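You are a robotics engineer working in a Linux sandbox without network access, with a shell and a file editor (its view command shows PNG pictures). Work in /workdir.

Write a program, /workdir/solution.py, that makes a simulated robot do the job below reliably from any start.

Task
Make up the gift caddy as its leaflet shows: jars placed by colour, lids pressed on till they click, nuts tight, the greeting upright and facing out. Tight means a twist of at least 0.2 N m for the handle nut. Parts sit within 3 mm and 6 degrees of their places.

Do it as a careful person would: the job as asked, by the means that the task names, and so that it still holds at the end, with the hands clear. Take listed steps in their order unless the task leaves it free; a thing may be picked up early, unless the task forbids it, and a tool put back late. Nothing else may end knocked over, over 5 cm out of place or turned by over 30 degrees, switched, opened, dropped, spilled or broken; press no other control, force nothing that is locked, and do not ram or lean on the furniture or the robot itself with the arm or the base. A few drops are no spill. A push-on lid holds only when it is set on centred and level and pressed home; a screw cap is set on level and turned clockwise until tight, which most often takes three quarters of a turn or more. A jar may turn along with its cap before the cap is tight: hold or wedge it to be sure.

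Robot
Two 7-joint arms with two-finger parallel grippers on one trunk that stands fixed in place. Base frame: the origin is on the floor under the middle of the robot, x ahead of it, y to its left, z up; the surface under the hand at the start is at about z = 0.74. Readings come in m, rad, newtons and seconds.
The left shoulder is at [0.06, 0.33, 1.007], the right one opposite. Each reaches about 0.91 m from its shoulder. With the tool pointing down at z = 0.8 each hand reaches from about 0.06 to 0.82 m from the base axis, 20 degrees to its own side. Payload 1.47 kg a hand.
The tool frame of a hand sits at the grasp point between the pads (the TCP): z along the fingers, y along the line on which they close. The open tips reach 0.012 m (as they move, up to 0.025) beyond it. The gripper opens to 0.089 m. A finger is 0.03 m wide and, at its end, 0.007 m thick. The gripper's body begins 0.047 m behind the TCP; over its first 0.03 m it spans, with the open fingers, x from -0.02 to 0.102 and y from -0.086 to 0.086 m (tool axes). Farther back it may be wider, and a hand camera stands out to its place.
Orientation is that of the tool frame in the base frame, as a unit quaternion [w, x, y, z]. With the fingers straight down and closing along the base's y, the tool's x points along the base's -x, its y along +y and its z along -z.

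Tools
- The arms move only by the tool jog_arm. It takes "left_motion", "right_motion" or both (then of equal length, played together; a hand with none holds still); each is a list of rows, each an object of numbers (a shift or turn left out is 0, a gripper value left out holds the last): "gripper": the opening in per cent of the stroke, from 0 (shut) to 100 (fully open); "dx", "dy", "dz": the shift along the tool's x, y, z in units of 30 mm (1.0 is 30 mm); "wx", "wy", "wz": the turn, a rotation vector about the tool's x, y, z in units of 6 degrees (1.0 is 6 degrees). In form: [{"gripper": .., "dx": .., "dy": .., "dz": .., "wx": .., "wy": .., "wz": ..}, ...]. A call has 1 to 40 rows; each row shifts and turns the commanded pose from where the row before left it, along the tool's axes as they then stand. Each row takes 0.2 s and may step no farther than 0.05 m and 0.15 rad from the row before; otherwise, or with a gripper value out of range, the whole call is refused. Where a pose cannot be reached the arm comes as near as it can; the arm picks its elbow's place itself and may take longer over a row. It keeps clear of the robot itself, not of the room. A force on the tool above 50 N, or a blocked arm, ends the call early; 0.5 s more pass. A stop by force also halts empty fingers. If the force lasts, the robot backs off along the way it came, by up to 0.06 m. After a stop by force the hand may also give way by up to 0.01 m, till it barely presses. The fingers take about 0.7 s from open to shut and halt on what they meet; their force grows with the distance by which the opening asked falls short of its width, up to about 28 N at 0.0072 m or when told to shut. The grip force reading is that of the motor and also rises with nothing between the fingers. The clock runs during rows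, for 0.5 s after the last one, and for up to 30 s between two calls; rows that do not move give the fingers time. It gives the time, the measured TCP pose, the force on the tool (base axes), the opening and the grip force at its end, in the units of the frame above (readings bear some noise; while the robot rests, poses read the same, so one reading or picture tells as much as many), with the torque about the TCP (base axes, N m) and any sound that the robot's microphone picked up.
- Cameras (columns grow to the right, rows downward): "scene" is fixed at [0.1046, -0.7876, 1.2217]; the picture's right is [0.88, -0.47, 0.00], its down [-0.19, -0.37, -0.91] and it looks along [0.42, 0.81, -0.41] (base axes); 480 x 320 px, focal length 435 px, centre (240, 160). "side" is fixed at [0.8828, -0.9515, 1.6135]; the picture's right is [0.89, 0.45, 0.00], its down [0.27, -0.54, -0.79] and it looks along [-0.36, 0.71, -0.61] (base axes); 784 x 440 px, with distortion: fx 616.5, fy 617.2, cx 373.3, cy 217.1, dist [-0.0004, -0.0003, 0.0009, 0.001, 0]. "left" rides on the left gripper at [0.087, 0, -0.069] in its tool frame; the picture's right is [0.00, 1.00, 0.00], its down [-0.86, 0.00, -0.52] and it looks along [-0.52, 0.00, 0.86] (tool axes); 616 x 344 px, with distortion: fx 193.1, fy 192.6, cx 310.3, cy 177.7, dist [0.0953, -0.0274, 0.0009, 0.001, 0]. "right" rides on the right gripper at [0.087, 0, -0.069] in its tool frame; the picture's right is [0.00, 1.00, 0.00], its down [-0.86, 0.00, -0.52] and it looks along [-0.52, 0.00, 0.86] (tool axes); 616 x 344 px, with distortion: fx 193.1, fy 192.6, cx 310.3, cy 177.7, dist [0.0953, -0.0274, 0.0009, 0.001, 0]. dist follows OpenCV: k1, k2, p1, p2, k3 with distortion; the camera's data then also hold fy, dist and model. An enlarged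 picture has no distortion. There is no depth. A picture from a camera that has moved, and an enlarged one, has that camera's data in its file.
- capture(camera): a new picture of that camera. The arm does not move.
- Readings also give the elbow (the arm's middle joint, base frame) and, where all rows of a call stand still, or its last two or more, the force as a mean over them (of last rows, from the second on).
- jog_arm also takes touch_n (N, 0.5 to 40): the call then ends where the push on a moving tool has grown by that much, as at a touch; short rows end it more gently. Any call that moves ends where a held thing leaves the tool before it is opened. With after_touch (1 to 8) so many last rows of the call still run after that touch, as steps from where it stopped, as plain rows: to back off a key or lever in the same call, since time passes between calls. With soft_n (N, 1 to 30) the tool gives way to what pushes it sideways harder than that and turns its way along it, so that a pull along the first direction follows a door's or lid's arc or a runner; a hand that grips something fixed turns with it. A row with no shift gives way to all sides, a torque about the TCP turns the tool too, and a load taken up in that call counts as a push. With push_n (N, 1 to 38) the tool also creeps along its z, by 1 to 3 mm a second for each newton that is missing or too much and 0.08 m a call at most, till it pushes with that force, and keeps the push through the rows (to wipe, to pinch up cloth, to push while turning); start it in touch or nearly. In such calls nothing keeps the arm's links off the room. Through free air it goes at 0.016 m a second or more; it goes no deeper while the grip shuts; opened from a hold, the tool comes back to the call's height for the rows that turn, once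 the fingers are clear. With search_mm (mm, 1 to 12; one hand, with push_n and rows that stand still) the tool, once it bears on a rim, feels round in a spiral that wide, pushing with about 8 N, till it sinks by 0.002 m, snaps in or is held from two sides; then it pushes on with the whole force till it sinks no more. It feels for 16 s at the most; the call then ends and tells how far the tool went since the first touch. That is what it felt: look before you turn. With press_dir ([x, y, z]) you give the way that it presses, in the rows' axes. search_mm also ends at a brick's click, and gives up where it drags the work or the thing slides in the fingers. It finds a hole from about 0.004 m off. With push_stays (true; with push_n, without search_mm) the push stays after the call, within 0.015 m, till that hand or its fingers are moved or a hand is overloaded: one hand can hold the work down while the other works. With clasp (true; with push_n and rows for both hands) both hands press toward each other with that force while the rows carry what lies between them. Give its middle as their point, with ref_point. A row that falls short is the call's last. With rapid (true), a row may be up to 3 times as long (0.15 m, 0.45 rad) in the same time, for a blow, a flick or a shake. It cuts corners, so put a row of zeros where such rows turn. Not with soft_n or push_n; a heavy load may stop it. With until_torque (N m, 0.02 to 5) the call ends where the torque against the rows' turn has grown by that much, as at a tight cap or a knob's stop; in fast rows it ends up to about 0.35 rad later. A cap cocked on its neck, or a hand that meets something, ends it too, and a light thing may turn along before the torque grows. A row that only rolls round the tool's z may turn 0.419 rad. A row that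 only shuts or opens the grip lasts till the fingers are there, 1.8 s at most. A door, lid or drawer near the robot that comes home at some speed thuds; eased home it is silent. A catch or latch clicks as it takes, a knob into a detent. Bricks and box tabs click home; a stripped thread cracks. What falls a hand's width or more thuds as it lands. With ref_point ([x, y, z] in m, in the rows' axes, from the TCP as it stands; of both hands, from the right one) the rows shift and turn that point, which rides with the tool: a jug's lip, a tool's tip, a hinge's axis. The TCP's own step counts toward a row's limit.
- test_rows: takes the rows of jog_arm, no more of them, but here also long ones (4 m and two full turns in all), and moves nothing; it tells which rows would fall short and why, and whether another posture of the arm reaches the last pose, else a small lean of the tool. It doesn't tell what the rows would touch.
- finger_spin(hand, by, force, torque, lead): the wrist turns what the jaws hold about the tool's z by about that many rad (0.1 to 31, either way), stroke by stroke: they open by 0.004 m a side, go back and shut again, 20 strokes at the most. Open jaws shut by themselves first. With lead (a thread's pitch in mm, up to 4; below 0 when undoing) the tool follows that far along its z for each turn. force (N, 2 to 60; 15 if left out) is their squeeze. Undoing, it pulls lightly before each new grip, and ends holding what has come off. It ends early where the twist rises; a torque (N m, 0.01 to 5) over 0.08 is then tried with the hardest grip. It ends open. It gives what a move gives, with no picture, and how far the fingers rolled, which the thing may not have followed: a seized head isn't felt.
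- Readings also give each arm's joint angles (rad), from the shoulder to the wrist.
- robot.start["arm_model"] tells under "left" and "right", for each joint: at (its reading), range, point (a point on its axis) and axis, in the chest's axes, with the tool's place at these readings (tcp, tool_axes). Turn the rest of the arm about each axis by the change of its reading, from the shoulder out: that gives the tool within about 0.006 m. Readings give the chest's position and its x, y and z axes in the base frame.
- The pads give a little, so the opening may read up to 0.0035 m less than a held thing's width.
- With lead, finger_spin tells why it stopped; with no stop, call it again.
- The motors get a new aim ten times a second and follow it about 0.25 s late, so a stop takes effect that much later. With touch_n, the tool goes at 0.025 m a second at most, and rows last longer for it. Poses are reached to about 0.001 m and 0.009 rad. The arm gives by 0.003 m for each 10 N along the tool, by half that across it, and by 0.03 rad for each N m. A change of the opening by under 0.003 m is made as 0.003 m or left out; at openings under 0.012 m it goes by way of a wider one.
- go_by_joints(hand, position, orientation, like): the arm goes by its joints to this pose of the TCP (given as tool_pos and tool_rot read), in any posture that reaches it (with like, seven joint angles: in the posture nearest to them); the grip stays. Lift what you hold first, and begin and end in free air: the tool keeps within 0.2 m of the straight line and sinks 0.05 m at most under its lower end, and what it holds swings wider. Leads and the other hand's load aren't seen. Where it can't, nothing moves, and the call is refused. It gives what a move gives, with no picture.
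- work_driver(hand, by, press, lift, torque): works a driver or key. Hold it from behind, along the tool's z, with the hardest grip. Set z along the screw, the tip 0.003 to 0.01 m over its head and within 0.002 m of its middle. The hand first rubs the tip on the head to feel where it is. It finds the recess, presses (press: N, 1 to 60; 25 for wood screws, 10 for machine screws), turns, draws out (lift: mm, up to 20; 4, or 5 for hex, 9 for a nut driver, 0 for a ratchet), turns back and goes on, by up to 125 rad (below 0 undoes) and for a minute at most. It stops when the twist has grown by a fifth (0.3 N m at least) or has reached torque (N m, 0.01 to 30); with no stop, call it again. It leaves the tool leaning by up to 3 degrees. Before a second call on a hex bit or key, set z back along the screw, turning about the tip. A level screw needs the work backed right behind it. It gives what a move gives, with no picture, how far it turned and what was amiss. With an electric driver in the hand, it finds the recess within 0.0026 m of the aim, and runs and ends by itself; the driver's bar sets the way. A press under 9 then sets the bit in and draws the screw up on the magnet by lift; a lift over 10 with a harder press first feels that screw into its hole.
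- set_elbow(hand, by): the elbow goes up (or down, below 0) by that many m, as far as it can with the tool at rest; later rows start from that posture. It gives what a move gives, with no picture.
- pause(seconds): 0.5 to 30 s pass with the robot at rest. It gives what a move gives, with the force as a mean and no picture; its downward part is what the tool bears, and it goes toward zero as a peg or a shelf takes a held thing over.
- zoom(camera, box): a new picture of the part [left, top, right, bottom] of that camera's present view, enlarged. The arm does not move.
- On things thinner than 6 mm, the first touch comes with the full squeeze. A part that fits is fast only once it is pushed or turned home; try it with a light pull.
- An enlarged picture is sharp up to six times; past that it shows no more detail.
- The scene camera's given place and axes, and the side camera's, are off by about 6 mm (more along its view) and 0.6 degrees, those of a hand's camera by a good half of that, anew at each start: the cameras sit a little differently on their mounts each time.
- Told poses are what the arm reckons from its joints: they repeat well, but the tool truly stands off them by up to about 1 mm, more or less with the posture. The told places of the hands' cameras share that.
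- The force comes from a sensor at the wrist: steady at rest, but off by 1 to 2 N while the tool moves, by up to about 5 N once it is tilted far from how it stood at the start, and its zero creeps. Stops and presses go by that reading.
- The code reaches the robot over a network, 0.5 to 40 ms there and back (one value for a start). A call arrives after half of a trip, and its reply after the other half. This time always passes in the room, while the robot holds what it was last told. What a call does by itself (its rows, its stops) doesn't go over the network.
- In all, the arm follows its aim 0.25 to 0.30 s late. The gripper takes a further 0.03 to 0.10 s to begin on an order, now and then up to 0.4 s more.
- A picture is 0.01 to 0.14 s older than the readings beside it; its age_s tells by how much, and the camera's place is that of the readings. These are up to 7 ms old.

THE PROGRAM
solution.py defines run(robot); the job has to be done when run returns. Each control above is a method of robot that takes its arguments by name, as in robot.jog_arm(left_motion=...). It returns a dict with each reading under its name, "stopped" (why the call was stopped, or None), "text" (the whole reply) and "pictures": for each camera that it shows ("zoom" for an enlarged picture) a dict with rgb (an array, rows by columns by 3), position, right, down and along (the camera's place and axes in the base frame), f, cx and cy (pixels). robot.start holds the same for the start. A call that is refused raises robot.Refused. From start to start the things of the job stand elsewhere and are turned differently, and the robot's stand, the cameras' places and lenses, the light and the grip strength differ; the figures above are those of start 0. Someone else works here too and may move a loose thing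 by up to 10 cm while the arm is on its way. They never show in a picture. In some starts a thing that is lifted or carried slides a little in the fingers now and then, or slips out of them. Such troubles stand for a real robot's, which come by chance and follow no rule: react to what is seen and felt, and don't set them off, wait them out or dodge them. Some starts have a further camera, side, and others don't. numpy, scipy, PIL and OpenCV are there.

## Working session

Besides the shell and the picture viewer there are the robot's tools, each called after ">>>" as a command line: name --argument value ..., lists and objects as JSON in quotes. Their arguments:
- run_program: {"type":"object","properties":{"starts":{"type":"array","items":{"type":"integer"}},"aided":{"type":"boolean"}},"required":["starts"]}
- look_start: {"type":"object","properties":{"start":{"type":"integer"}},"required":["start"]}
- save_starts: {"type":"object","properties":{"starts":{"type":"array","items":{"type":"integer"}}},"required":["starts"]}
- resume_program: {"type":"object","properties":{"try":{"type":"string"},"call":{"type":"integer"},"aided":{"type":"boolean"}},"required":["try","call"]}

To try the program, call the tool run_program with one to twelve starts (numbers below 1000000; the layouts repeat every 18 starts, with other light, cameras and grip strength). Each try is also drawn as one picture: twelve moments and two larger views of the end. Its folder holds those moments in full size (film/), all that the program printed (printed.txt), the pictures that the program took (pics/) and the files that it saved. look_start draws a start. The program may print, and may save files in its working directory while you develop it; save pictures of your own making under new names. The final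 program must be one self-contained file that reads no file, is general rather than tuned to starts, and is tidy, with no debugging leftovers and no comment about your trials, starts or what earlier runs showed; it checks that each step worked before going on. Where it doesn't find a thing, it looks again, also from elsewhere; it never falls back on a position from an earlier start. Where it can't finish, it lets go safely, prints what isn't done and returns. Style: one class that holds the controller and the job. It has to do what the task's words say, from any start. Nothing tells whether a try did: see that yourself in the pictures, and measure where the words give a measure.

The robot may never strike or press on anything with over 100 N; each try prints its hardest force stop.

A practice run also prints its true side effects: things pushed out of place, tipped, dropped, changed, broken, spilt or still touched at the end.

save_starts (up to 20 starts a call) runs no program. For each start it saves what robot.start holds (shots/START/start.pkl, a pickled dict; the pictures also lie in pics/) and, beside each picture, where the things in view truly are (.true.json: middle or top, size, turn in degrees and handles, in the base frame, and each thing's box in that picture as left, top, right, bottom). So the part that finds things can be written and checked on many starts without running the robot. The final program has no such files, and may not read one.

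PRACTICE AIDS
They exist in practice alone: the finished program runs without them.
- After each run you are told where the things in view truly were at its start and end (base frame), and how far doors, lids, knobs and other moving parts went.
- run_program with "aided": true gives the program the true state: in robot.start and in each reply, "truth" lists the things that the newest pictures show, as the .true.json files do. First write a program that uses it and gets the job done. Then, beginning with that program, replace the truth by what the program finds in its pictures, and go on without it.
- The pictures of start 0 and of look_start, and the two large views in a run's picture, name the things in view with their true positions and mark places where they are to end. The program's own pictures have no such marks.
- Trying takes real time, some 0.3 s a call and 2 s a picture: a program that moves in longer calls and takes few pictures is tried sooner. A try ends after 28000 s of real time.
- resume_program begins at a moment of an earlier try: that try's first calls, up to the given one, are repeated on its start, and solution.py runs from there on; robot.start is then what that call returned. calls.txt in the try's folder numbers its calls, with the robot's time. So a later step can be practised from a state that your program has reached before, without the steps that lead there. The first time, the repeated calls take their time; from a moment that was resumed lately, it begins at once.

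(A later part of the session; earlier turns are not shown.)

```bash
cd /workdir; cat src/p1_geom.py src/p2_parts.py
```

```text
"""Make up the gift caddy as its leaflet shows: dividers, jars, lids, bar, nuts and plaque.

Lengths are in metres, except in the tables of shapes, which are in millimetres.
A pose is a 4 x 4 matrix; a shape is a list of boxes and cylinders in the frame of its part.
"""
from functools import lru_cache
from itertools import product
from types import SimpleNamespace as Record

import cv2
import numpy as np
from scipy.spatial.transform import Rotation

MM = 0.001
UP = np.array([0.0, 0.0, 1.0])


# ---------------------------------------------------------------- poses

def turn(vector):
    return cv2.Rodrigues(np.asarray(vector, float))[0]


def turn_vector(matrix):
    return Rotation.from_matrix(matrix[:3, :3]).as_rotvec()


def pose(position=(0, 0, 0), rotation=None):
    result = np.eye(4)
    result[:3, 3] = position
    if rotation is not None:
        result[:3, :3] = rotation[:3, :3]
    return result


def spin(axis, degrees):
    """The pose that only turns about the x (0), y (1) or z (2) axis."""
    return pose(rotation=turn(np.eye(3)[axis] * np.radians(degrees)))


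def inverse(frame):
    return pose(-frame[:3, :3].T @ frame[:3, 3], frame[:3, :3].T)


def carry(frame, points):
    return np.asarray(points) @ frame[:3, :3].T + frame[:3, 3]


def nudge(six):
    return pose(six[:3], turn(six[3:]))


def lifted(frame, height):
    return pose(UP * height) @ frame


def unit(vector):
    return vector / np.maximum(np.linalg.norm(vector, axis=-1, keepdims=True), 1e-12)


def heading(frame):
    return np.degrees(np.arctan2(frame[1, 0], frame[0, 0]))


def lean(frame):
    return np.degrees(np.arccos(np.clip(frame[2, 2], -1, 1)))


def blend(a, b, share):
    return pose(a[:3, 3] + share * (b[:3, 3] - a[:3, 3]),
                a[:3, :3] @ turn(share * turn_vector(inverse(a) @ b)))


def stride(a, b, step):
    """How many rows it takes from one pose to the other, at `step` metres or 0.12 rad a row."""
    change = inverse(a) @ b
    return max(np.linalg.norm(change[:3, 3]) / step, np.linalg.norm(turn_vector(change)) / 0.12)


def straight(a, b, step):
    count = max(1, int(np.ceil(stride(a, b, step))))
    return [blend(a, b, (i + 1) / count) for i in range(count)]


# ---------------------------------------------------------------- shapes

def box(x, y, z):
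    """A box between the given limits (mm) along each axis."""
    limits = np.array([x, y, z], float) * MM
    return Record(round=False, centre=limits.mean(1), half=np.abs(limits[:, 1] - limits[:, 0]) / 2)


def cylinder(radius, z, x=0.0, y=0.0):
    """An upright cylinder (mm)."""
    solid = box((x - radius, x + radius), (y - radius, y + radius), z)
    solid.round = True
    return solid


def distance_to(shape, points):
    """Signed distance from each point to the shape."""
    result = np.full(points.shape[:-1], np.inf)
    for solid in shape:
        off = points - solid.centre
        out = np.abs(off) - solid.half
        if solid.round:
            out = np.stack([np.hypot(off[..., 0], off[..., 1]) - solid.half[0], out[..., 2]], -1)
        result = np.minimum(result, np.linalg.norm(np.maximum(out, 0), axis=-1) + np.minimum(out.max(-1), 0))
    return result


def hides(shape, points, eye):
    """Which points the shape hides from the eye (both in the shape's frame)."""
    ray = eye - points
    ray[np.abs(ray) < 1e-9] = 1e-9
    hidden = np.zeros(len(points), bool)
    for solid in shape:
        off, half = points - solid.centre, solid.half - 0.1 * MM
        a, b = (-half - off) / ray, (half - off) / ray
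        near, far = np.minimum(a, b).max(1), np.maximum(a, b).min(1)
        if solid.round:
            square = (ray[:, :2] ** 2).sum(1)
            middle = -(off[:, :2] * ray[:, :2]).sum(1) / square
            spread = middle ** 2 - ((off[:, :2] ** 2).sum(1) - half[0] ** 2) / square
            root = np.sqrt(np.maximum(spread, 0))
            near, far = np.maximum(near, middle - root), np.minimum(far, middle + root)
        hidden |= (near < far) & (far > 0) & (near < 1)
    return hidden


def sharp_edges(shape, step):
    """Points along the shape's outer edges, and the edges' directions."""
    points, tangents, first, second = [], [], [], []
    for solid in shape:
        if solid.round:
            angle = np.linspace(0, 2 * np.pi, max(16, int(2 * np.pi * solid.half[0] / step)), endpoint=False)
            outward = np.stack([np.cos(angle), np.sin(angle), 0 * angle], 1)
            for side in (-1, 1):
                points.append(solid.centre + outward * solid.half[0] + side * solid.half[2] * UP)
                tangents.append(np.cross(UP, outward))
                first.append(outward)
                second.append(np.tile(side * UP, (len(angle), 1)))
            continue
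        for axis, s, t in product(range(3), (-1, 1), (-1, 1)):
            along, a, b = np.roll(np.eye(3), -axis, 0)
            count = max(1, int(2 * solid.half[axis] / step))
            share = (np.arange(count)[:, None] + 0.5) / count * 2 - 1
            points.append(solid.centre + (share * along + s * a + t * b) * solid.half)
            for table, row in ((tangents, along), (first, s * a), (second, t * b)):
                table.append(np.tile(row, (count, 1)))
    points, tangents, first, second = map(np.vstack, (points, tangents, first, second))
    free = np.ones(len(points), bool)
    for s, t in ((1, 1), (1, -1), (-1, 1)):
        free &= distance_to(shape, points + 0.2 * MM * (s * first + t * second)) > 0
    return points[free], tangents[free]


def outline(shape, eye, step):
    """Points along the sides of the shape's cylinders as the eye sees them."""
    points = [np.zeros((0, 3))]
    for solid in shape:
        off = eye - solid.centre
        reach = np.hypot(off[0], off[1])
        if solid.round and reach > 1.2 * solid.half[0]:
            count = max(1, int(2 * solid.half[2] / step))
            heights = ((np.arange(count)[:, None] + 0.5) / count * 2 - 1) * solid.half[2]
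            for side in (-1, 1):
                angle = np.arctan2(off[1], off[0]) + side * np.arccos(solid.half[0] / reach)
                points.append(solid.centre + solid.half[0] * np.array([np.cos(angle), np.sin(angle), 0]) + heights * UP)
    points = np.vstack(points)
    return points, np.tile(UP, (len(points), 1))


def model(shape, drawn=None, step=3.0):
    """What is known of a kind of thing: its bulk, and the shape whose edges show in pictures."""
    drawn = shape if drawn is None else drawn
    low = np.min([solid.centre - solid.half for solid in shape], 0)
    high = np.max([solid.centre + solid.half for solid in shape], 0)
    return Record(shape=shape, drawn=drawn, step=step * MM, edges=sharp_edges(drawn, step * MM),
                  hull=sharp_edges(shape, max(step, 5.0) * MM)[0], middle=(low + high) / 2, half=(high - low) / 2,
                  corners=np.array(list(product(*zip(low, high)))))


def gap(mover, frame, obstacles, enough=0.03):
    """The least distance from a model at this pose to the obstacles (model, pose), up to `enough`."""
    least = enough
    for other, place in obstacles:
        there = inverse(place) @ frame
        for points, solid, change in ((mover.hull, other, there), (other.hull, mover, inverse(there))):
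            points = carry(change, points)
            points = points[(np.abs(points - solid.middle) < solid.half + max(least, 0)).all(1)]
            if len(points):
                least = min(least, distance_to(solid.shape, points).min())
    return least


# The caddy's frame: origin under the middle of the tray, x from the plaque's side to the back, z up.
FLOOR, POST_TOP, STUD_TOP, STUD_Y, RIB_Y = 6.0, 124.5, 146.0, 108.0, 34.0


def caddy_shape():
    shape = [box((-73, 73), (-112, 112), (0, FLOOR)), box((-81, -73), (-40, 40), (6.7, 9.7))]
    for s in (-1, 1):
        shape += [box((s * 67.1, s * 72.9), (-112, 112), (0, 36)), box((-67.1, 67.1), (s * 100.1, s * 112), (0, 36)),
                  box((-15.8, 15.8), (s * 103.8, s * 111.9), (36, POST_TOP)),
                  cylinder(2.7, (POST_TOP, STUD_TOP), y=s * STUD_Y),
                  box((-81, -78.1), (s * 30.3, s * 40), (9.7, 36.4)), box((-78.1, -72.9), (s * 35.6, s * 40), (9.7, 36.4))]
        for t in (-1, 1):
            shape.append(box((t * 2.75, t * 6.15), (s * 95.3, s * 100.1), (FLOOR, 32.4)))
            shape += [box((s * 62.3, s * 67.1), (y + t * 2.75, y + t * 6.15), (FLOOR, 32.4)) for y in (-RIB_Y, RIB_Y)]
    return shape


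def plate_shape(length, height, notches=(), notch_z=(0, 0)):
    """An upright plate, 4 mm thick along x."""
    rest = (0, notch_z[0]) if notch_z[0] else (notch_z[1], height)
    limits = [-length / 2, *(y + side for y in notches for side in (-2.5, 2.5)), length / 2]
    return [box((-2, 2), limits[i:i + 2], rest if i % 2 else (0, height)) for i in range(len(limits) - 1)]


def rack_shape(spacing):
    return [box((s * 2.6, s * 10.6), (t * spacing - 6, t * spacing + 6), (0, 8)) for s in (-1, 1) for t in (-1, 1)]


def tip_reach(width):
    """How far the finger tips reach beyond the TCP at this opening; they swing on links of 55 mm."""
    return np.sqrt(0.055 ** 2 - (width / 2 - 0.0089) ** 2) - 0.030


@lru_cache(maxsize=None)
def hand_model(width_mm):
    tip, pad = tip_reach(width_mm * MM) / MM, width_mm / 2
    shape = [box((-24, 32), (-53, 53), (-80, -46)), box((-38, 38), (-53, 53), (-150, -80)),
             cylinder(48, (-290, -150)), box((-59, -30), (-17, 17), (-121, -77)),
             box((74, 109), (-13, 13), (-100, -66)), box((37, 85), (-7, 7), (-126, -86))]
    for s in (-1, 1):
        shape += [box((-16, 16), (s * pad, s * (pad + 6.5)), (tip - 42, tip)),
                  box((-10, 10), (s * (pad + 6.5), s * (pad + 12.5)), (tip - 42, tip - 7)),
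                  box((-16, 16), (s * pad, s * (pad + 17)), (-60, tip - 39)),
                  box((-9, 9), (s * (pad + 17), s * (pad + 32)), (-85, tip - 45)),
                  box((-9, 9), (s * (pad + 32), s * (54 + 0.38 * width_mm)), (-90, tip - 53))]
    return model(shape, step=6)


def hand_at(width):
    return hand_model(round(width / MM))


BOARD_TOP, TABLE_TOP = 0.752, 0.735
LABEL_Z = (17.0, 43.0)
MODELS = {
    "board": model([box((-170, 170), (-378, 378), (-5, 0))], step=8),
    "caddy": model(caddy_shape(), step=2.5),
    "short": model(plate_shape(132.6, 36, [0], (18, 36)), step=1.5),
    "long": model(plate_shape(198, 36, [-RIB_Y, RIB_Y], (0, 18.5)), step=1.5),
    "plaque": model(plate_shape(70, 44), step=1.5),
    "jar": model([cylinder(26, (0, 48)), cylinder(24.3, (48, 60))], [cylinder(26.1, LABEL_Z)], step=1.5),
    "lid": model([cylinder(27, (0, 14))], step=1.5),
    "bar": model([box((-12, 12), (-121, 121), (0, 12))], step=1.5),
    "nut": model([cylinder(14, (0, 14))], step=1.0),
}

# The hand camera as it is told to sit in the tool's frame, and a tool that points straight down.
MOUNT = pose((0.087, 0, -0.069), np.array([[0, 1, 0], [-0.8558, 0, -0.5173], [-0.5173, 0, 0.8558]]).T)
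MOUNT[:3, :3] = Rotation.from_matrix(MOUNT[:3, :3]).as_matrix()
DOWN = spin(1, 180)
STROKE = 0.0888
HANDS = ("left", "right")
OTHER = {"left": "right", "right": "left"}
PARKED = {"left": pose((0.40, 0.42, 1.04)) @ spin(2, 180) @ DOWN, "right": pose((0.38, -0.40, 1.04)) @ spin(2, 180) @ DOWN}


# ---------------------------------------------------------------- the arms' joints

def arm_chain(told, chest):
    """The arm's joint axes and tool pose with all joints at zero, in the base frame."""
    points, axes = carry(chest, told["point"]), unit(np.array(told["axis"]) @ chest[:3, :3].T)
    tool = chest @ pose(told["tcp"], Rotation.from_matrix(np.array(told["tool_axes"]).T).as_matrix())
    for i, angle in enumerate(told["at"]):
        back = pose(points[i]) @ pose(rotation=turn(-angle * axes[i])) @ pose(-points[i])
        points[i + 1:], axes[i + 1:], tool = carry(back, points[i + 1:]), axes[i + 1:] @ back[:3, :3].T, back @ tool
    return Record(points=points, axes=axes, tool=tool, limits=np.array(told["range"]))


def forward(chain, angles):
    """The tool's pose, and each joint's point and axis, at these joint angles."""
    rotation, shift, points, axes = np.eye(3), np.zeros(3), [], []
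    for point, axis, angle in zip(chain.points, chain.axes, angles):
        points.append(rotation @ point + shift)
        axes.append(rotation @ axis)
        rotation = rotation @ turn(axis * angle)
        shift = points[-1] - rotation @ point
    return pose(shift, rotation) @ chain.tool, np.array(points), np.array(axes)


def joints_for(chain, goal):
    """Joint angles that reach the pose with the elbow up and some travel to spare, or None."""
    wrist = carry(goal, (0, 0, -0.247)) - chain.points[0]
    if not 0.2 < np.linalg.norm(wrist) < 0.725:
        return None
    sense = chain.axes[0][2]
    angles = np.array([sense * np.arctan2(wrist[1], wrist[0]), 0.2, 0, 1.6, 0, 1.3, 0])
    left_over = inverse(forward(chain, angles)[0]) @ goal
    angles[6] = sense * np.radians(heading(left_over))
    for _ in range(25):
        tool, points, axes = forward(chain, angles)
        miss = np.r_[goal[:3, 3] - tool[:3, 3], 0.3 * cv2.Rodrigues(goal[:3, :3] @ tool[:3, :3].T)[0].ravel()]
        if np.linalg.norm(miss) < 2e-4:
            angles[6] = (angles[6] + np.pi) % (2 * np.pi) - np.pi
            spare = np.minimum(angles - chain.limits[:, 0], chain.limits[:, 1] - angles)
            sound = spare.min() > 0.25 and angles[3] > 0.68 and angles[5] > 0.25 and abs(angles[0]) < 1.5
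            return angles if sound else None
        slopes = np.vstack([np.cross(axes, tool[:3, 3] - points).T, 0.3 * axes.T])
        slopes[:, 2] = 0
        change = slopes.T @ np.linalg.solve(slopes @ slopes.T + 1e-4 * np.eye(6), miss)
        angles = angles + change * min(1, 0.5 / np.abs(change).max())
    return None
```

```bash
cd /workdir; cat src/p3_fit.py src/p5_control.py dev/t_survey.py dev/build.sh dev/truth.py dev/mont.py
```

```text
# ---------------------------------------------------------------- fitting shapes to pictures

def make_view(shot, tool, mount, opening):
    """An undistorted picture with its camera's pose and the pixels that the hand itself leaves free."""
    rgb = np.asarray(shot["rgb"])
    tone = cv2.GaussianBlur(np.sqrt(rgb.astype(np.float32) / 255 + 0.02), (0, 0), 0.7)
    grain = max(float(np.median(np.linalg.norm(np.diff(tone, axis=1), axis=2))), 0.002)
    view = Record(rgb=rgb, tone=tone, grain=grain, f=shot["f"], centre=np.array([shot["cx"], shot["cy"]]) - 0.5,
                  tool=tool, camera=tool @ mount, free=np.ones(rgb.shape[:2], np.uint8), masks={})
    signs = np.array(list(product((-1, 1), repeat=3)))
    hand = hand_at(opening).shape
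    for solid in [hand[0], *hand[6:]]:
        corners = carry(inverse(mount), solid.centre + signs * (solid.half + 1.5 * MM))
        cv2.fillConvexPoly(view.free, cv2.convexHull(np.round(project(view, corners)).astype(np.int32)), 0)
    return view


def project(view, points):
    """Pixel places of points that are given in the camera's frame."""
    return points[..., :2] / np.maximum(points[..., 2:], 0.01) * view.f + view.centre


def sample(image, pixels):
    flat = pixels.reshape(-1, 2).astype(np.float32)
    padded = np.resize(flat, (len(flat) // 1000 + 1, 1000, 2))
    values = cv2.remap(image, padded, None, cv2.INTER_LINEAR, borderMode=cv2.BORDER_REPLICATE)
    return values.reshape(-1, *image.shape[2:])[:len(flat)].reshape(*pixels.shape[:-1], *image.shape[2:])


def shown(view, pixels, margin=4):
    """Which pixels lie in the picture and not on the hand."""
    inside = ((pixels > margin) & (pixels < np.array(view.rgb.shape[1::-1]) - 1 - margin)).all(-1)
    return inside & (sample(view.free, pixels) > 0)


def unhidden(view, points, others):
    """Which points (base frame) lie in the picture with neither the hand nor the other things before them."""
    local = carry(inverse(view.camera), points)
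    seen = shown(view, project(view, local)) & (local[:, 2] > 0.02)
    for other, frame in others:
        back = inverse(frame)
        seen[seen] = ~hides(other.shape, carry(back, points[seen]), carry(back, view.camera[:3, 3]))
    return seen


def visible_edges(model, frame, view, others):
    """The model's edge points and their directions, as far as the view shows them."""
    eye = carry(inverse(frame), view.camera[:3, 3])
    sides = outline(model.drawn, eye, model.step)
    points, tangents = (np.vstack(pair) for pair in zip(model.edges, sides))
    seen = ~hides(model.drawn, points, eye)
    seen &= np.linalg.norm(np.cross(unit(eye - points), tangents), axis=1) > 0.15
    seen[seen] = unhidden(view, carry(frame, points[seen]), others)
    return points[seen], tangents[seen]


def edge_normals(view, to_camera, points, tangents):
    pixels = project(view, carry(to_camera, points))
    along = unit(project(view, carry(to_camera, points + 0.1 * MM * tangents)) - pixels)
    return pixels, along[..., ::-1] * (1, -1)


def nearest_edges(view, pixels, normals, reach):
    """For each pixel, how far along its normal the picture's edge lies, and how clear that is (0 to 1)."""
    steps = np.arange(-np.ceil(2 * reach) - 2, np.ceil(2 * reach) + 2.1, 0.5)
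    line = pixels[:, None] + normals[:, None] * steps[:, None]
    along = normals[:, None, ::-1] * (-1, 1)
    profile = sum(sample(view.tone, line + shift * along) for shift in (-1.5, 0, 1.5)) / 3
    slope = np.linalg.norm(profile[:, 2:] - profile[:, :-2], axis=2)
    before, middle, after = slope[:, :-2], slope[:, 1:-1], slope[:, 2:]
    steps = steps[2:-2]
    clear = np.clip(middle / (middle + 4 * view.grain) * 1.25 - 0.25, 0, 1)
    best = ((middle >= before) & (middle > after)) * np.sqrt(middle) * clear * np.exp(-0.5 * (steps / reach) ** 2)
    at = np.arange(len(pixels)), best.argmax(1)
    fine = 0.25 * (after[at] - before[at]) / np.maximum(2 * middle[at] - before[at] - after[at], 1e-6)
    return steps[at[1]] + np.clip(fine, -0.5, 0.5), clear[at] * (best[at] > 0)


def fit_edges(sightings, placed, spread, reaches):
    """Adjust some figures till the models' edges lie on the pictures' edges.

    sightings: (view, model, other things) for each picture; placed(figures) gives for each of them the poses
    of the camera and of the model. The figures start at zero and are expected within `spread` of it.
    Returns the figures and, for each sighting, the share of the model's edges that were found.
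    """
    spread = np.asarray(spread, float)
    figures = np.zeros(len(spread))
    for reach in reaches:
        marks = []
        for (view, model, others), (camera, frame) in zip(sightings, placed(figures)):
            view = Record(**{**vars(view), "camera": camera})
            points, tangents = visible_edges(model, frame, view, others)
            pixels, normals = edge_normals(view, inverse(camera) @ frame, points, tangents)
            offsets, clear = nearest_edges(view, pixels, normals, reach)
            marks.append(Record(view=view, points=points, normals=normals, clear=clear,
                                goals=pixels + normals * offsets[:, None]))

        def misses(values):
            return [((project(m.view, carry(inverse(camera) @ frame, m.points)) - m.goals) * m.normals).sum(1)
                    for m, (camera, frame) in zip(marks, placed(values))]

        miss = np.concatenate(misses(figures))
        clear = np.concatenate([m.clear for m in marks])
        slopes = np.stack([(np.concatenate(misses(figures + 1e-5 * row)) - miss) / 1e-5
                           for row in np.eye(len(spread))], 1)
        change = np.zeros(len(spread))
        for scale in np.geomspace(reach, max(0.4, reach / 4), 6):
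            weight = 0.25 * clear / (1 + ((miss + slopes @ change) / scale) ** 2) ** 2 / scale ** 2
            change = -np.linalg.solve((slopes.T * weight) @ slopes + np.diag(spread ** -2.0),
                                      (slopes.T * weight) @ miss + figures / spread ** 2)
        figures = figures + change
    found = [float(np.mean((np.abs(miss) < 1.0) & (m.clear > 0.25))) if len(miss) >= 10 else 0.0
             for m, miss in zip(marks, misses(figures))]
    return figures, found


# ---------------------------------------------------------------- the controller and the job

class Trouble(Exception):
    """A step did not work out."""


class CaddyJob:
    def __init__(self, robot):
        self.robot = robot
        self.state = robot.start
        chest = pose(self.state["chest position"])
        self.chains = {hand: arm_chain(self.state["arm_model"][hand], chest) for hand in HANDS}
        self.aim = {hand: self.tool(hand) for hand in HANDS}
        self.aim_exact = dict.fromkeys(HANDS, False)
        self.mount = {hand: MOUNT for hand in HANDS}
        self.held = dict.fromkeys(HANDS)
        self.fixtures = []
        self.things = []
        self.board = None
        self.caddy = None

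    # ------------------------------------------------------------ readings

    def tool(self, hand):
        w, x, y, z = self.state[hand + "_tool_rot"]
        return pose(self.state[hand + "_tool_pos"], Rotation.from_quat([x, y, z, w]).as_matrix())

    def opening(self, hand):
        return self.state[hand + "_opening"]

    def joints(self, hand):
        return np.array(self.state[hand + "_joint angles"])

    def obstacles(self, *without):
        loose = [thing for thing in self.things
                 if thing not in without and thing not in self.held.values() and thing.frame is not None]
        return self.fixtures + [(thing.model, thing.frame) for thing in loose]

    # ------------------------------------------------------------ moving

    def jog(self, hand, poses, **options):
        """Lead the tool through the poses, one row each. Returns why it stopped, or None."""
        for first in range(0, len(poses), 40):
            rows = []
            for goal in poses[first:first + 40]:
                step = inverse(self.aim[hand]) @ goal
                values = np.r_[step[:3, 3] / 0.03, turn_vector(step) / np.radians(6)]
                rows.append(dict(zip(("dx", "dy", "dz", "wx", "wy", "wz"), map(float, values))))
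                self.aim[hand] = goal
            self.state = self.robot.jog_arm(**{hand + "_motion": rows}, **options)
            if self.state["stopped"] or {"push_n", "soft_n"} & set(options) or self.off_aim(hand) > 0.004:
                self.lose_aim(hand)
            if self.state["stopped"]:
                return self.state["stopped"]
        return None

    def off_aim(self, hand):
        return np.linalg.norm(self.tool(hand)[:3, 3] - self.aim[hand][:3, 3])

    def lose_aim(self, hand):
        self.aim[hand], self.aim_exact[hand] = self.tool(hand), False

    def line(self, hand, goal, step=0.025, **options):
        """Go straight to the pose."""
        return self.jog(hand, straight(self.aim[hand], goal, step), **options)

    def move(self, hand, goal, step=0.025):
        """Go straight to the pose through free air."""
        stopped = self.line(hand, goal, step)
        if stopped:
            raise Trouble(stopped)

    def set_posture(self, hand, goal, angles):
        x, y, z, w = Rotation.from_matrix(goal[:3, :3]).as_quat()
        try:
            self.state = self.robot.go_by_joints(hand=hand, position=goal[:3, 3].tolist(),
                                                 orientation=[float(v) for v in (w, x, y, z)], like=angles.tolist())
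        except self.robot.Refused:
            return
        self.aim[hand], self.aim_exact[hand] = goal, True
        if self.state["stopped"]:
            self.lose_aim(hand)
            raise Trouble(self.state["stopped"])

    def room_for(self, hand, frame, obstacles):
        """How far the hand, and what it holds, would be from the obstacles at this pose."""
        room = gap(hand_at(self.opening(hand)), frame, obstacles)
        thing = self.held[hand]
        return min(room, gap(thing.model, frame @ thing.in_hand, obstacles)) if thing else room

    def raised(self, hand, frame, height):
        """The pose that much higher, and as much nearer to the shoulder as the arm needs."""
        inward = unit((self.chains[hand].points[0] - frame[:3, 3]) * (1, 1, 0))
        for pull in (0, 0.03, 0.06, 0.1):
            above = pose(UP * height + inward * pull) @ frame
            angles = joints_for(self.chains[hand], above)
            if angles is not None:
                return above, angles
        return None, None

    def route(self, hand, goal):
        """Poses that lead to the goal clear of everything: up, across by the joints, and down."""
        start, chain = self.aim[hand], self.chains[hand]
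        other = OTHER[hand]
        obstacles = self.obstacles() + [(hand_at(self.opening(other)), self.tool(other))]
        needed = min(0.02, *(0.8 * self.room_for(hand, end, obstacles) - MM for end in (start, goal)))
        for level in (0.0, 0.9, 0.94, 0.98, 1.02, 1.06):
            (first, begin), (last, end) = (self.raised(hand, frame, max(level - frame[2, 3], 0)) for frame in (start, goal))
            if first is None and level <= start[2, 3]:
                first, begin = start, self.joints(hand)
            if first is None or last is None:
                continue
            fine = [forward(chain, begin + (end - begin) * share)[0] for share in np.linspace(0, 1, 25)]
            count = int(np.ceil(24 * max(stride(a, b, 0.04) for a, b in zip(fine, fine[1:])) + 0.01))
            errors = inverse(fine[0]) @ first, inverse(fine[-1]) @ last
            across = [forward(chain, begin + (end - begin) * share)[0] @ blend(*errors, share)
                      for share in np.arange(1, count + 1) / count]
            path = straight(start, first, 0.03)[:-1] + [first] + across + straight(last, goal, 0.03)
            if all(self.room_for(hand, frame, obstacles) >= needed for frame in path):
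                return [frame for before, frame in zip([start] + path, path) if stride(before, frame, 0.04) > 1e-4]
        raise Trouble("no free way for the " + hand + " hand")

    def travel(self, hand, goal):
        """Bring the hand to a pose in free air, with the other hand out of the way."""
        if goal is not PARKED[hand] and stride(self.tool(OTHER[hand]), PARKED[OTHER[hand]], 0.02) > 1:
            self.travel(OTHER[hand], PARKED[OTHER[hand]])
        angles = joints_for(self.chains[hand], goal)
        if angles is None:
            raise Trouble("out of the " + hand + " hand's reach")
        stopped = self.jog(hand, self.route(hand, goal))
        if stopped:
            raise Trouble(stopped)
        if not self.aim_exact[hand] or abs(self.joints(hand)[2]) > 0.3:
            self.set_posture(hand, goal, angles)
        if np.linalg.norm(self.tool(hand)[:3, 3] - goal[:3, 3]) > 0.005:
            raise Trouble("the " + hand + " hand fell short")

    def set_grip(self, hand, width):
        percent = float(np.clip(100 * width / STROKE, 0, 100))
        self.state = self.robot.jog_arm(**{hand + "_motion": [{"gripper": percent}, {}]})
        if self.state["stopped"]:
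            self.lose_aim(hand)

    # ------------------------------------------------------------ pictures

    def picture(self, hand, points=None, border=0.012):
        """A picture from the hand's camera, enlarged round the points (base frame) if some are given."""
        lens = self.robot.start["pictures"][hand]
        size = np.array(lens["rgb"].shape[1::-1], float)
        middle, half = size / 2, size / 2
        if points is not None:
            local = carry(inverse(self.tool(hand) @ self.mount[hand]), points)
            flat = np.clip(local[:, :2] / np.maximum(local[:, 2:], 0.02), -1.5, 1.5)
            square = (flat ** 2).sum(1, keepdims=True)
            pixels = flat * (1 + lens["dist"][0] * square + lens["dist"][1] * square ** 2) * lens["f"] + (lens["cx"], lens["cy"])
            low, high = np.clip([pixels.min(0), pixels.max(0)], 0, size)
            wanted = (high - low) / 2 + border * lens["f"] / max(np.median(local[:, 2]), 0.05)
            half = size / 2 * np.clip((wanted / half).max(), 1 / 5, 1)
            middle = np.clip((low + high) / 2, half, size - half)
        region = [int(round(v)) for v in (*(middle - half), *(middle + half))]
        shot = self.robot.zoom(camera=hand, box=region)["pictures"]["zoom"]
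        axes = Rotation.from_matrix(np.array([shot["right"], shot["down"], shot["along"]]).T).as_matrix()
        tool = pose(self.tool(hand)[:3, 3], axes @ MOUNT[:3, :3].T)
        return make_view(shot, tool, self.mount[hand], self.opening(hand))

    def viewpoints(self, hand, target, distance, yaws=range(0, 360, 30), slant=(0, 15, 30), pitches=(30, 15, 0)):
        """Poses from which the hand's camera faces the target, with their joint angles."""
        obstacles = self.obstacles()
        inward = unit((self.chains[hand].points[0] - target) * (1, 1, 0))
        for yaw in yaws:
            for angle, pitch in product(np.radians(slant), pitches):
                facing = spin(2, yaw) @ spin(1, pitch) @ DOWN
                sight = (facing @ MOUNT)[:3, :3] @ unit(np.array([0, -0.1, 1]))
                eye = target - distance * unit(sight - np.tan(angle) * inward)
                frame = pose(eye - facing[:3, :3] @ MOUNT[:3, 3], facing)
                angles = joints_for(self.chains[hand], frame)
                if angles is not None and abs(angles[6]) < 2.4 and self.room_for(hand, frame, obstacles) > 0.025:
                    yield frame, angles
                    break

import pickle
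def run(robot):
    j=CaddyJob(robot); out=[]
    tr=robot.start['truth']; tr=tr if isinstance(tr,list) else tr['things']
    def shot(h,pts=None,tag=''):
        v=j.picture(h,pts); out.append(dict(tag=tag,hand=h,rgb=v.rgb,f=v.f,cx=v.centre[0]+.5,cy=v.centre[1]+.5,tool=v.tool,opening=j.opening(h)))
    for h in HANDS: j.set_posture(h,PARKED[h],joints_for(j.chains[h],PARKED[h]))
    O=np.array([t for t in tr if t['name']=='long divider'][0]['centre'])+[-.127,.26,0]; O[2]=.752
    C=np.array([t for t in tr if t['name']=='gift caddy'][0]['centre']); C[2]=.79
    j.fixtures=[(model([box((-200,200),(-380,380),(0,150))],step=30),pose(O))]
    for h,y in (('right',-.1),('left',.32)):
        F=spin(2,180)@spin(1,31)@DOWN
        j.travel(h,pose(np.array([.47,y,1.17])-F[:3,:3]@MOUNT[:3,3],F)); shot(h,tag='wide')
        for yy in ((-.27,-.05) if h=='right' else (.15,.38)):
            X=O+[0,yy,0]
            for frame,q in sorted(j.viewpoints(h,X,.36,yaws=(90,180,270,150,210)),key=lambda c:abs(c[1][6]))[:1]:
                j.travel(h,frame); shot(h,X+np.array([[-.22,-.2,0],[.25,.2,0],[-.22,.2,0],[.25,-.2,0]]),'tile')
        c=sorted(j.viewpoints(h,C,.29),key=lambda c:c[1][6])
        for i in np.linspace(0,len(c)-1,4).round().astype(int):
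            j.travel(h,c[i][0]); shot(h,carry(pose(C-[0,0,.038]),MODELS['caddy'].corners[::2]*[1.3,1.1,1]),'calib')
            assert abs(j.state[h+'_elbow'][1])<.44, j.state[h+'_elbow']
    pickle.dump(out,open('views.pkl','wb'))
#!/bin/bash
# build.sh [devfile] : solution.py = src/p*.py (+ dev tail)
cd /workdir; cat src/p*.py > solution.py; for f in "$@"; do cat dev/$f >> solution.py; done; python3 -m py_compile solution.py && rm -rf __pycache__
import json,glob
def load(s):
    seen={}
    for f in sorted(glob.glob(f'/workdir/shots/{s}/pics/*.true.json')):
        for t in json.load(open(f))['things']:
            t=dict(t); t.pop('box',None)
            seen[json.dumps(t)]=t
    return [seen[k] for k in sorted(seen)]
import sys,cv2,numpy as np,glob
# mont.py run cols i j k ...  -> dev/a.png
run=glob.glob(f'/workdir/runs/{sys.argv[1]}*')[0]; cols=int(sys.argv[2])
fs=sorted(f for f in glob.glob(run+'/pics/*.png') if not f.split('/')[-1].startswith('000'))
sel=sys.argv[3:]; out='a'
if sel and sel[-1].isalpha(): out=sel.pop()
if sel: fs=[f for n in sel for f in fs if int(f.split('/')[-1].split('_')[0])==int(n)]
ims=[]
for f in fs:
    im=cv2.imread(f); c=np.zeros((346,616,3),np.uint8); s=min(616/im.shape[1],346/im.shape[0])
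    if s<1: im=cv2.resize(im,None,fx=s,fy=s,interpolation=cv2.INTER_AREA)
    c[:im.shape[0],:im.shape[1]]=im[:346,:616]; cv2.putText(c,f.split('/')[-1][:-4],(4,14),0,.5,(255,255,0),1); ims.append(c)
while len(ims)%cols: ims.append(ims[0]*0)
cv2.imwrite(f'/workdir/dev/{out}.png',np.vstack([np.hstack(ims[i:i+cols]) for i in range(0,len(ims),cols)]))
```

```bash
cd /workdir; ls runs/009_start17 runs/009_start17/pics; python3 dev/mont.py 009 3; cat runs/009_start17/printed.txt | head -60
```

```text
runs/009_start17:
calls.txt
film
film.png
pics
printed.txt
solution.py
views.pkl

runs/009_start17/pics:
000_left.json
000_left.png
000_right.json
000_right.png
000_scene.json
000_scene.png
000_side.json
000_side.png
006_zoom.json
006_zoom.png
010_zoom.json
010_zoom.png
012_zoom.json
012_zoom.png
016_zoom.json
016_zoom.png
018_zoom.json
018_zoom.png
022_zoom.json
022_zoom.png
025_zoom.json
025_zoom.png
030_zoom.json
030_zoom.png
033_zoom.json
033_zoom.png
036_zoom.json
036_zoom.png
040_zoom.json
040_zoom.png
042_zoom.json
042_zoom.png
045_zoom.json
045_zoom.png
048_zoom.json
048_zoom.png
```

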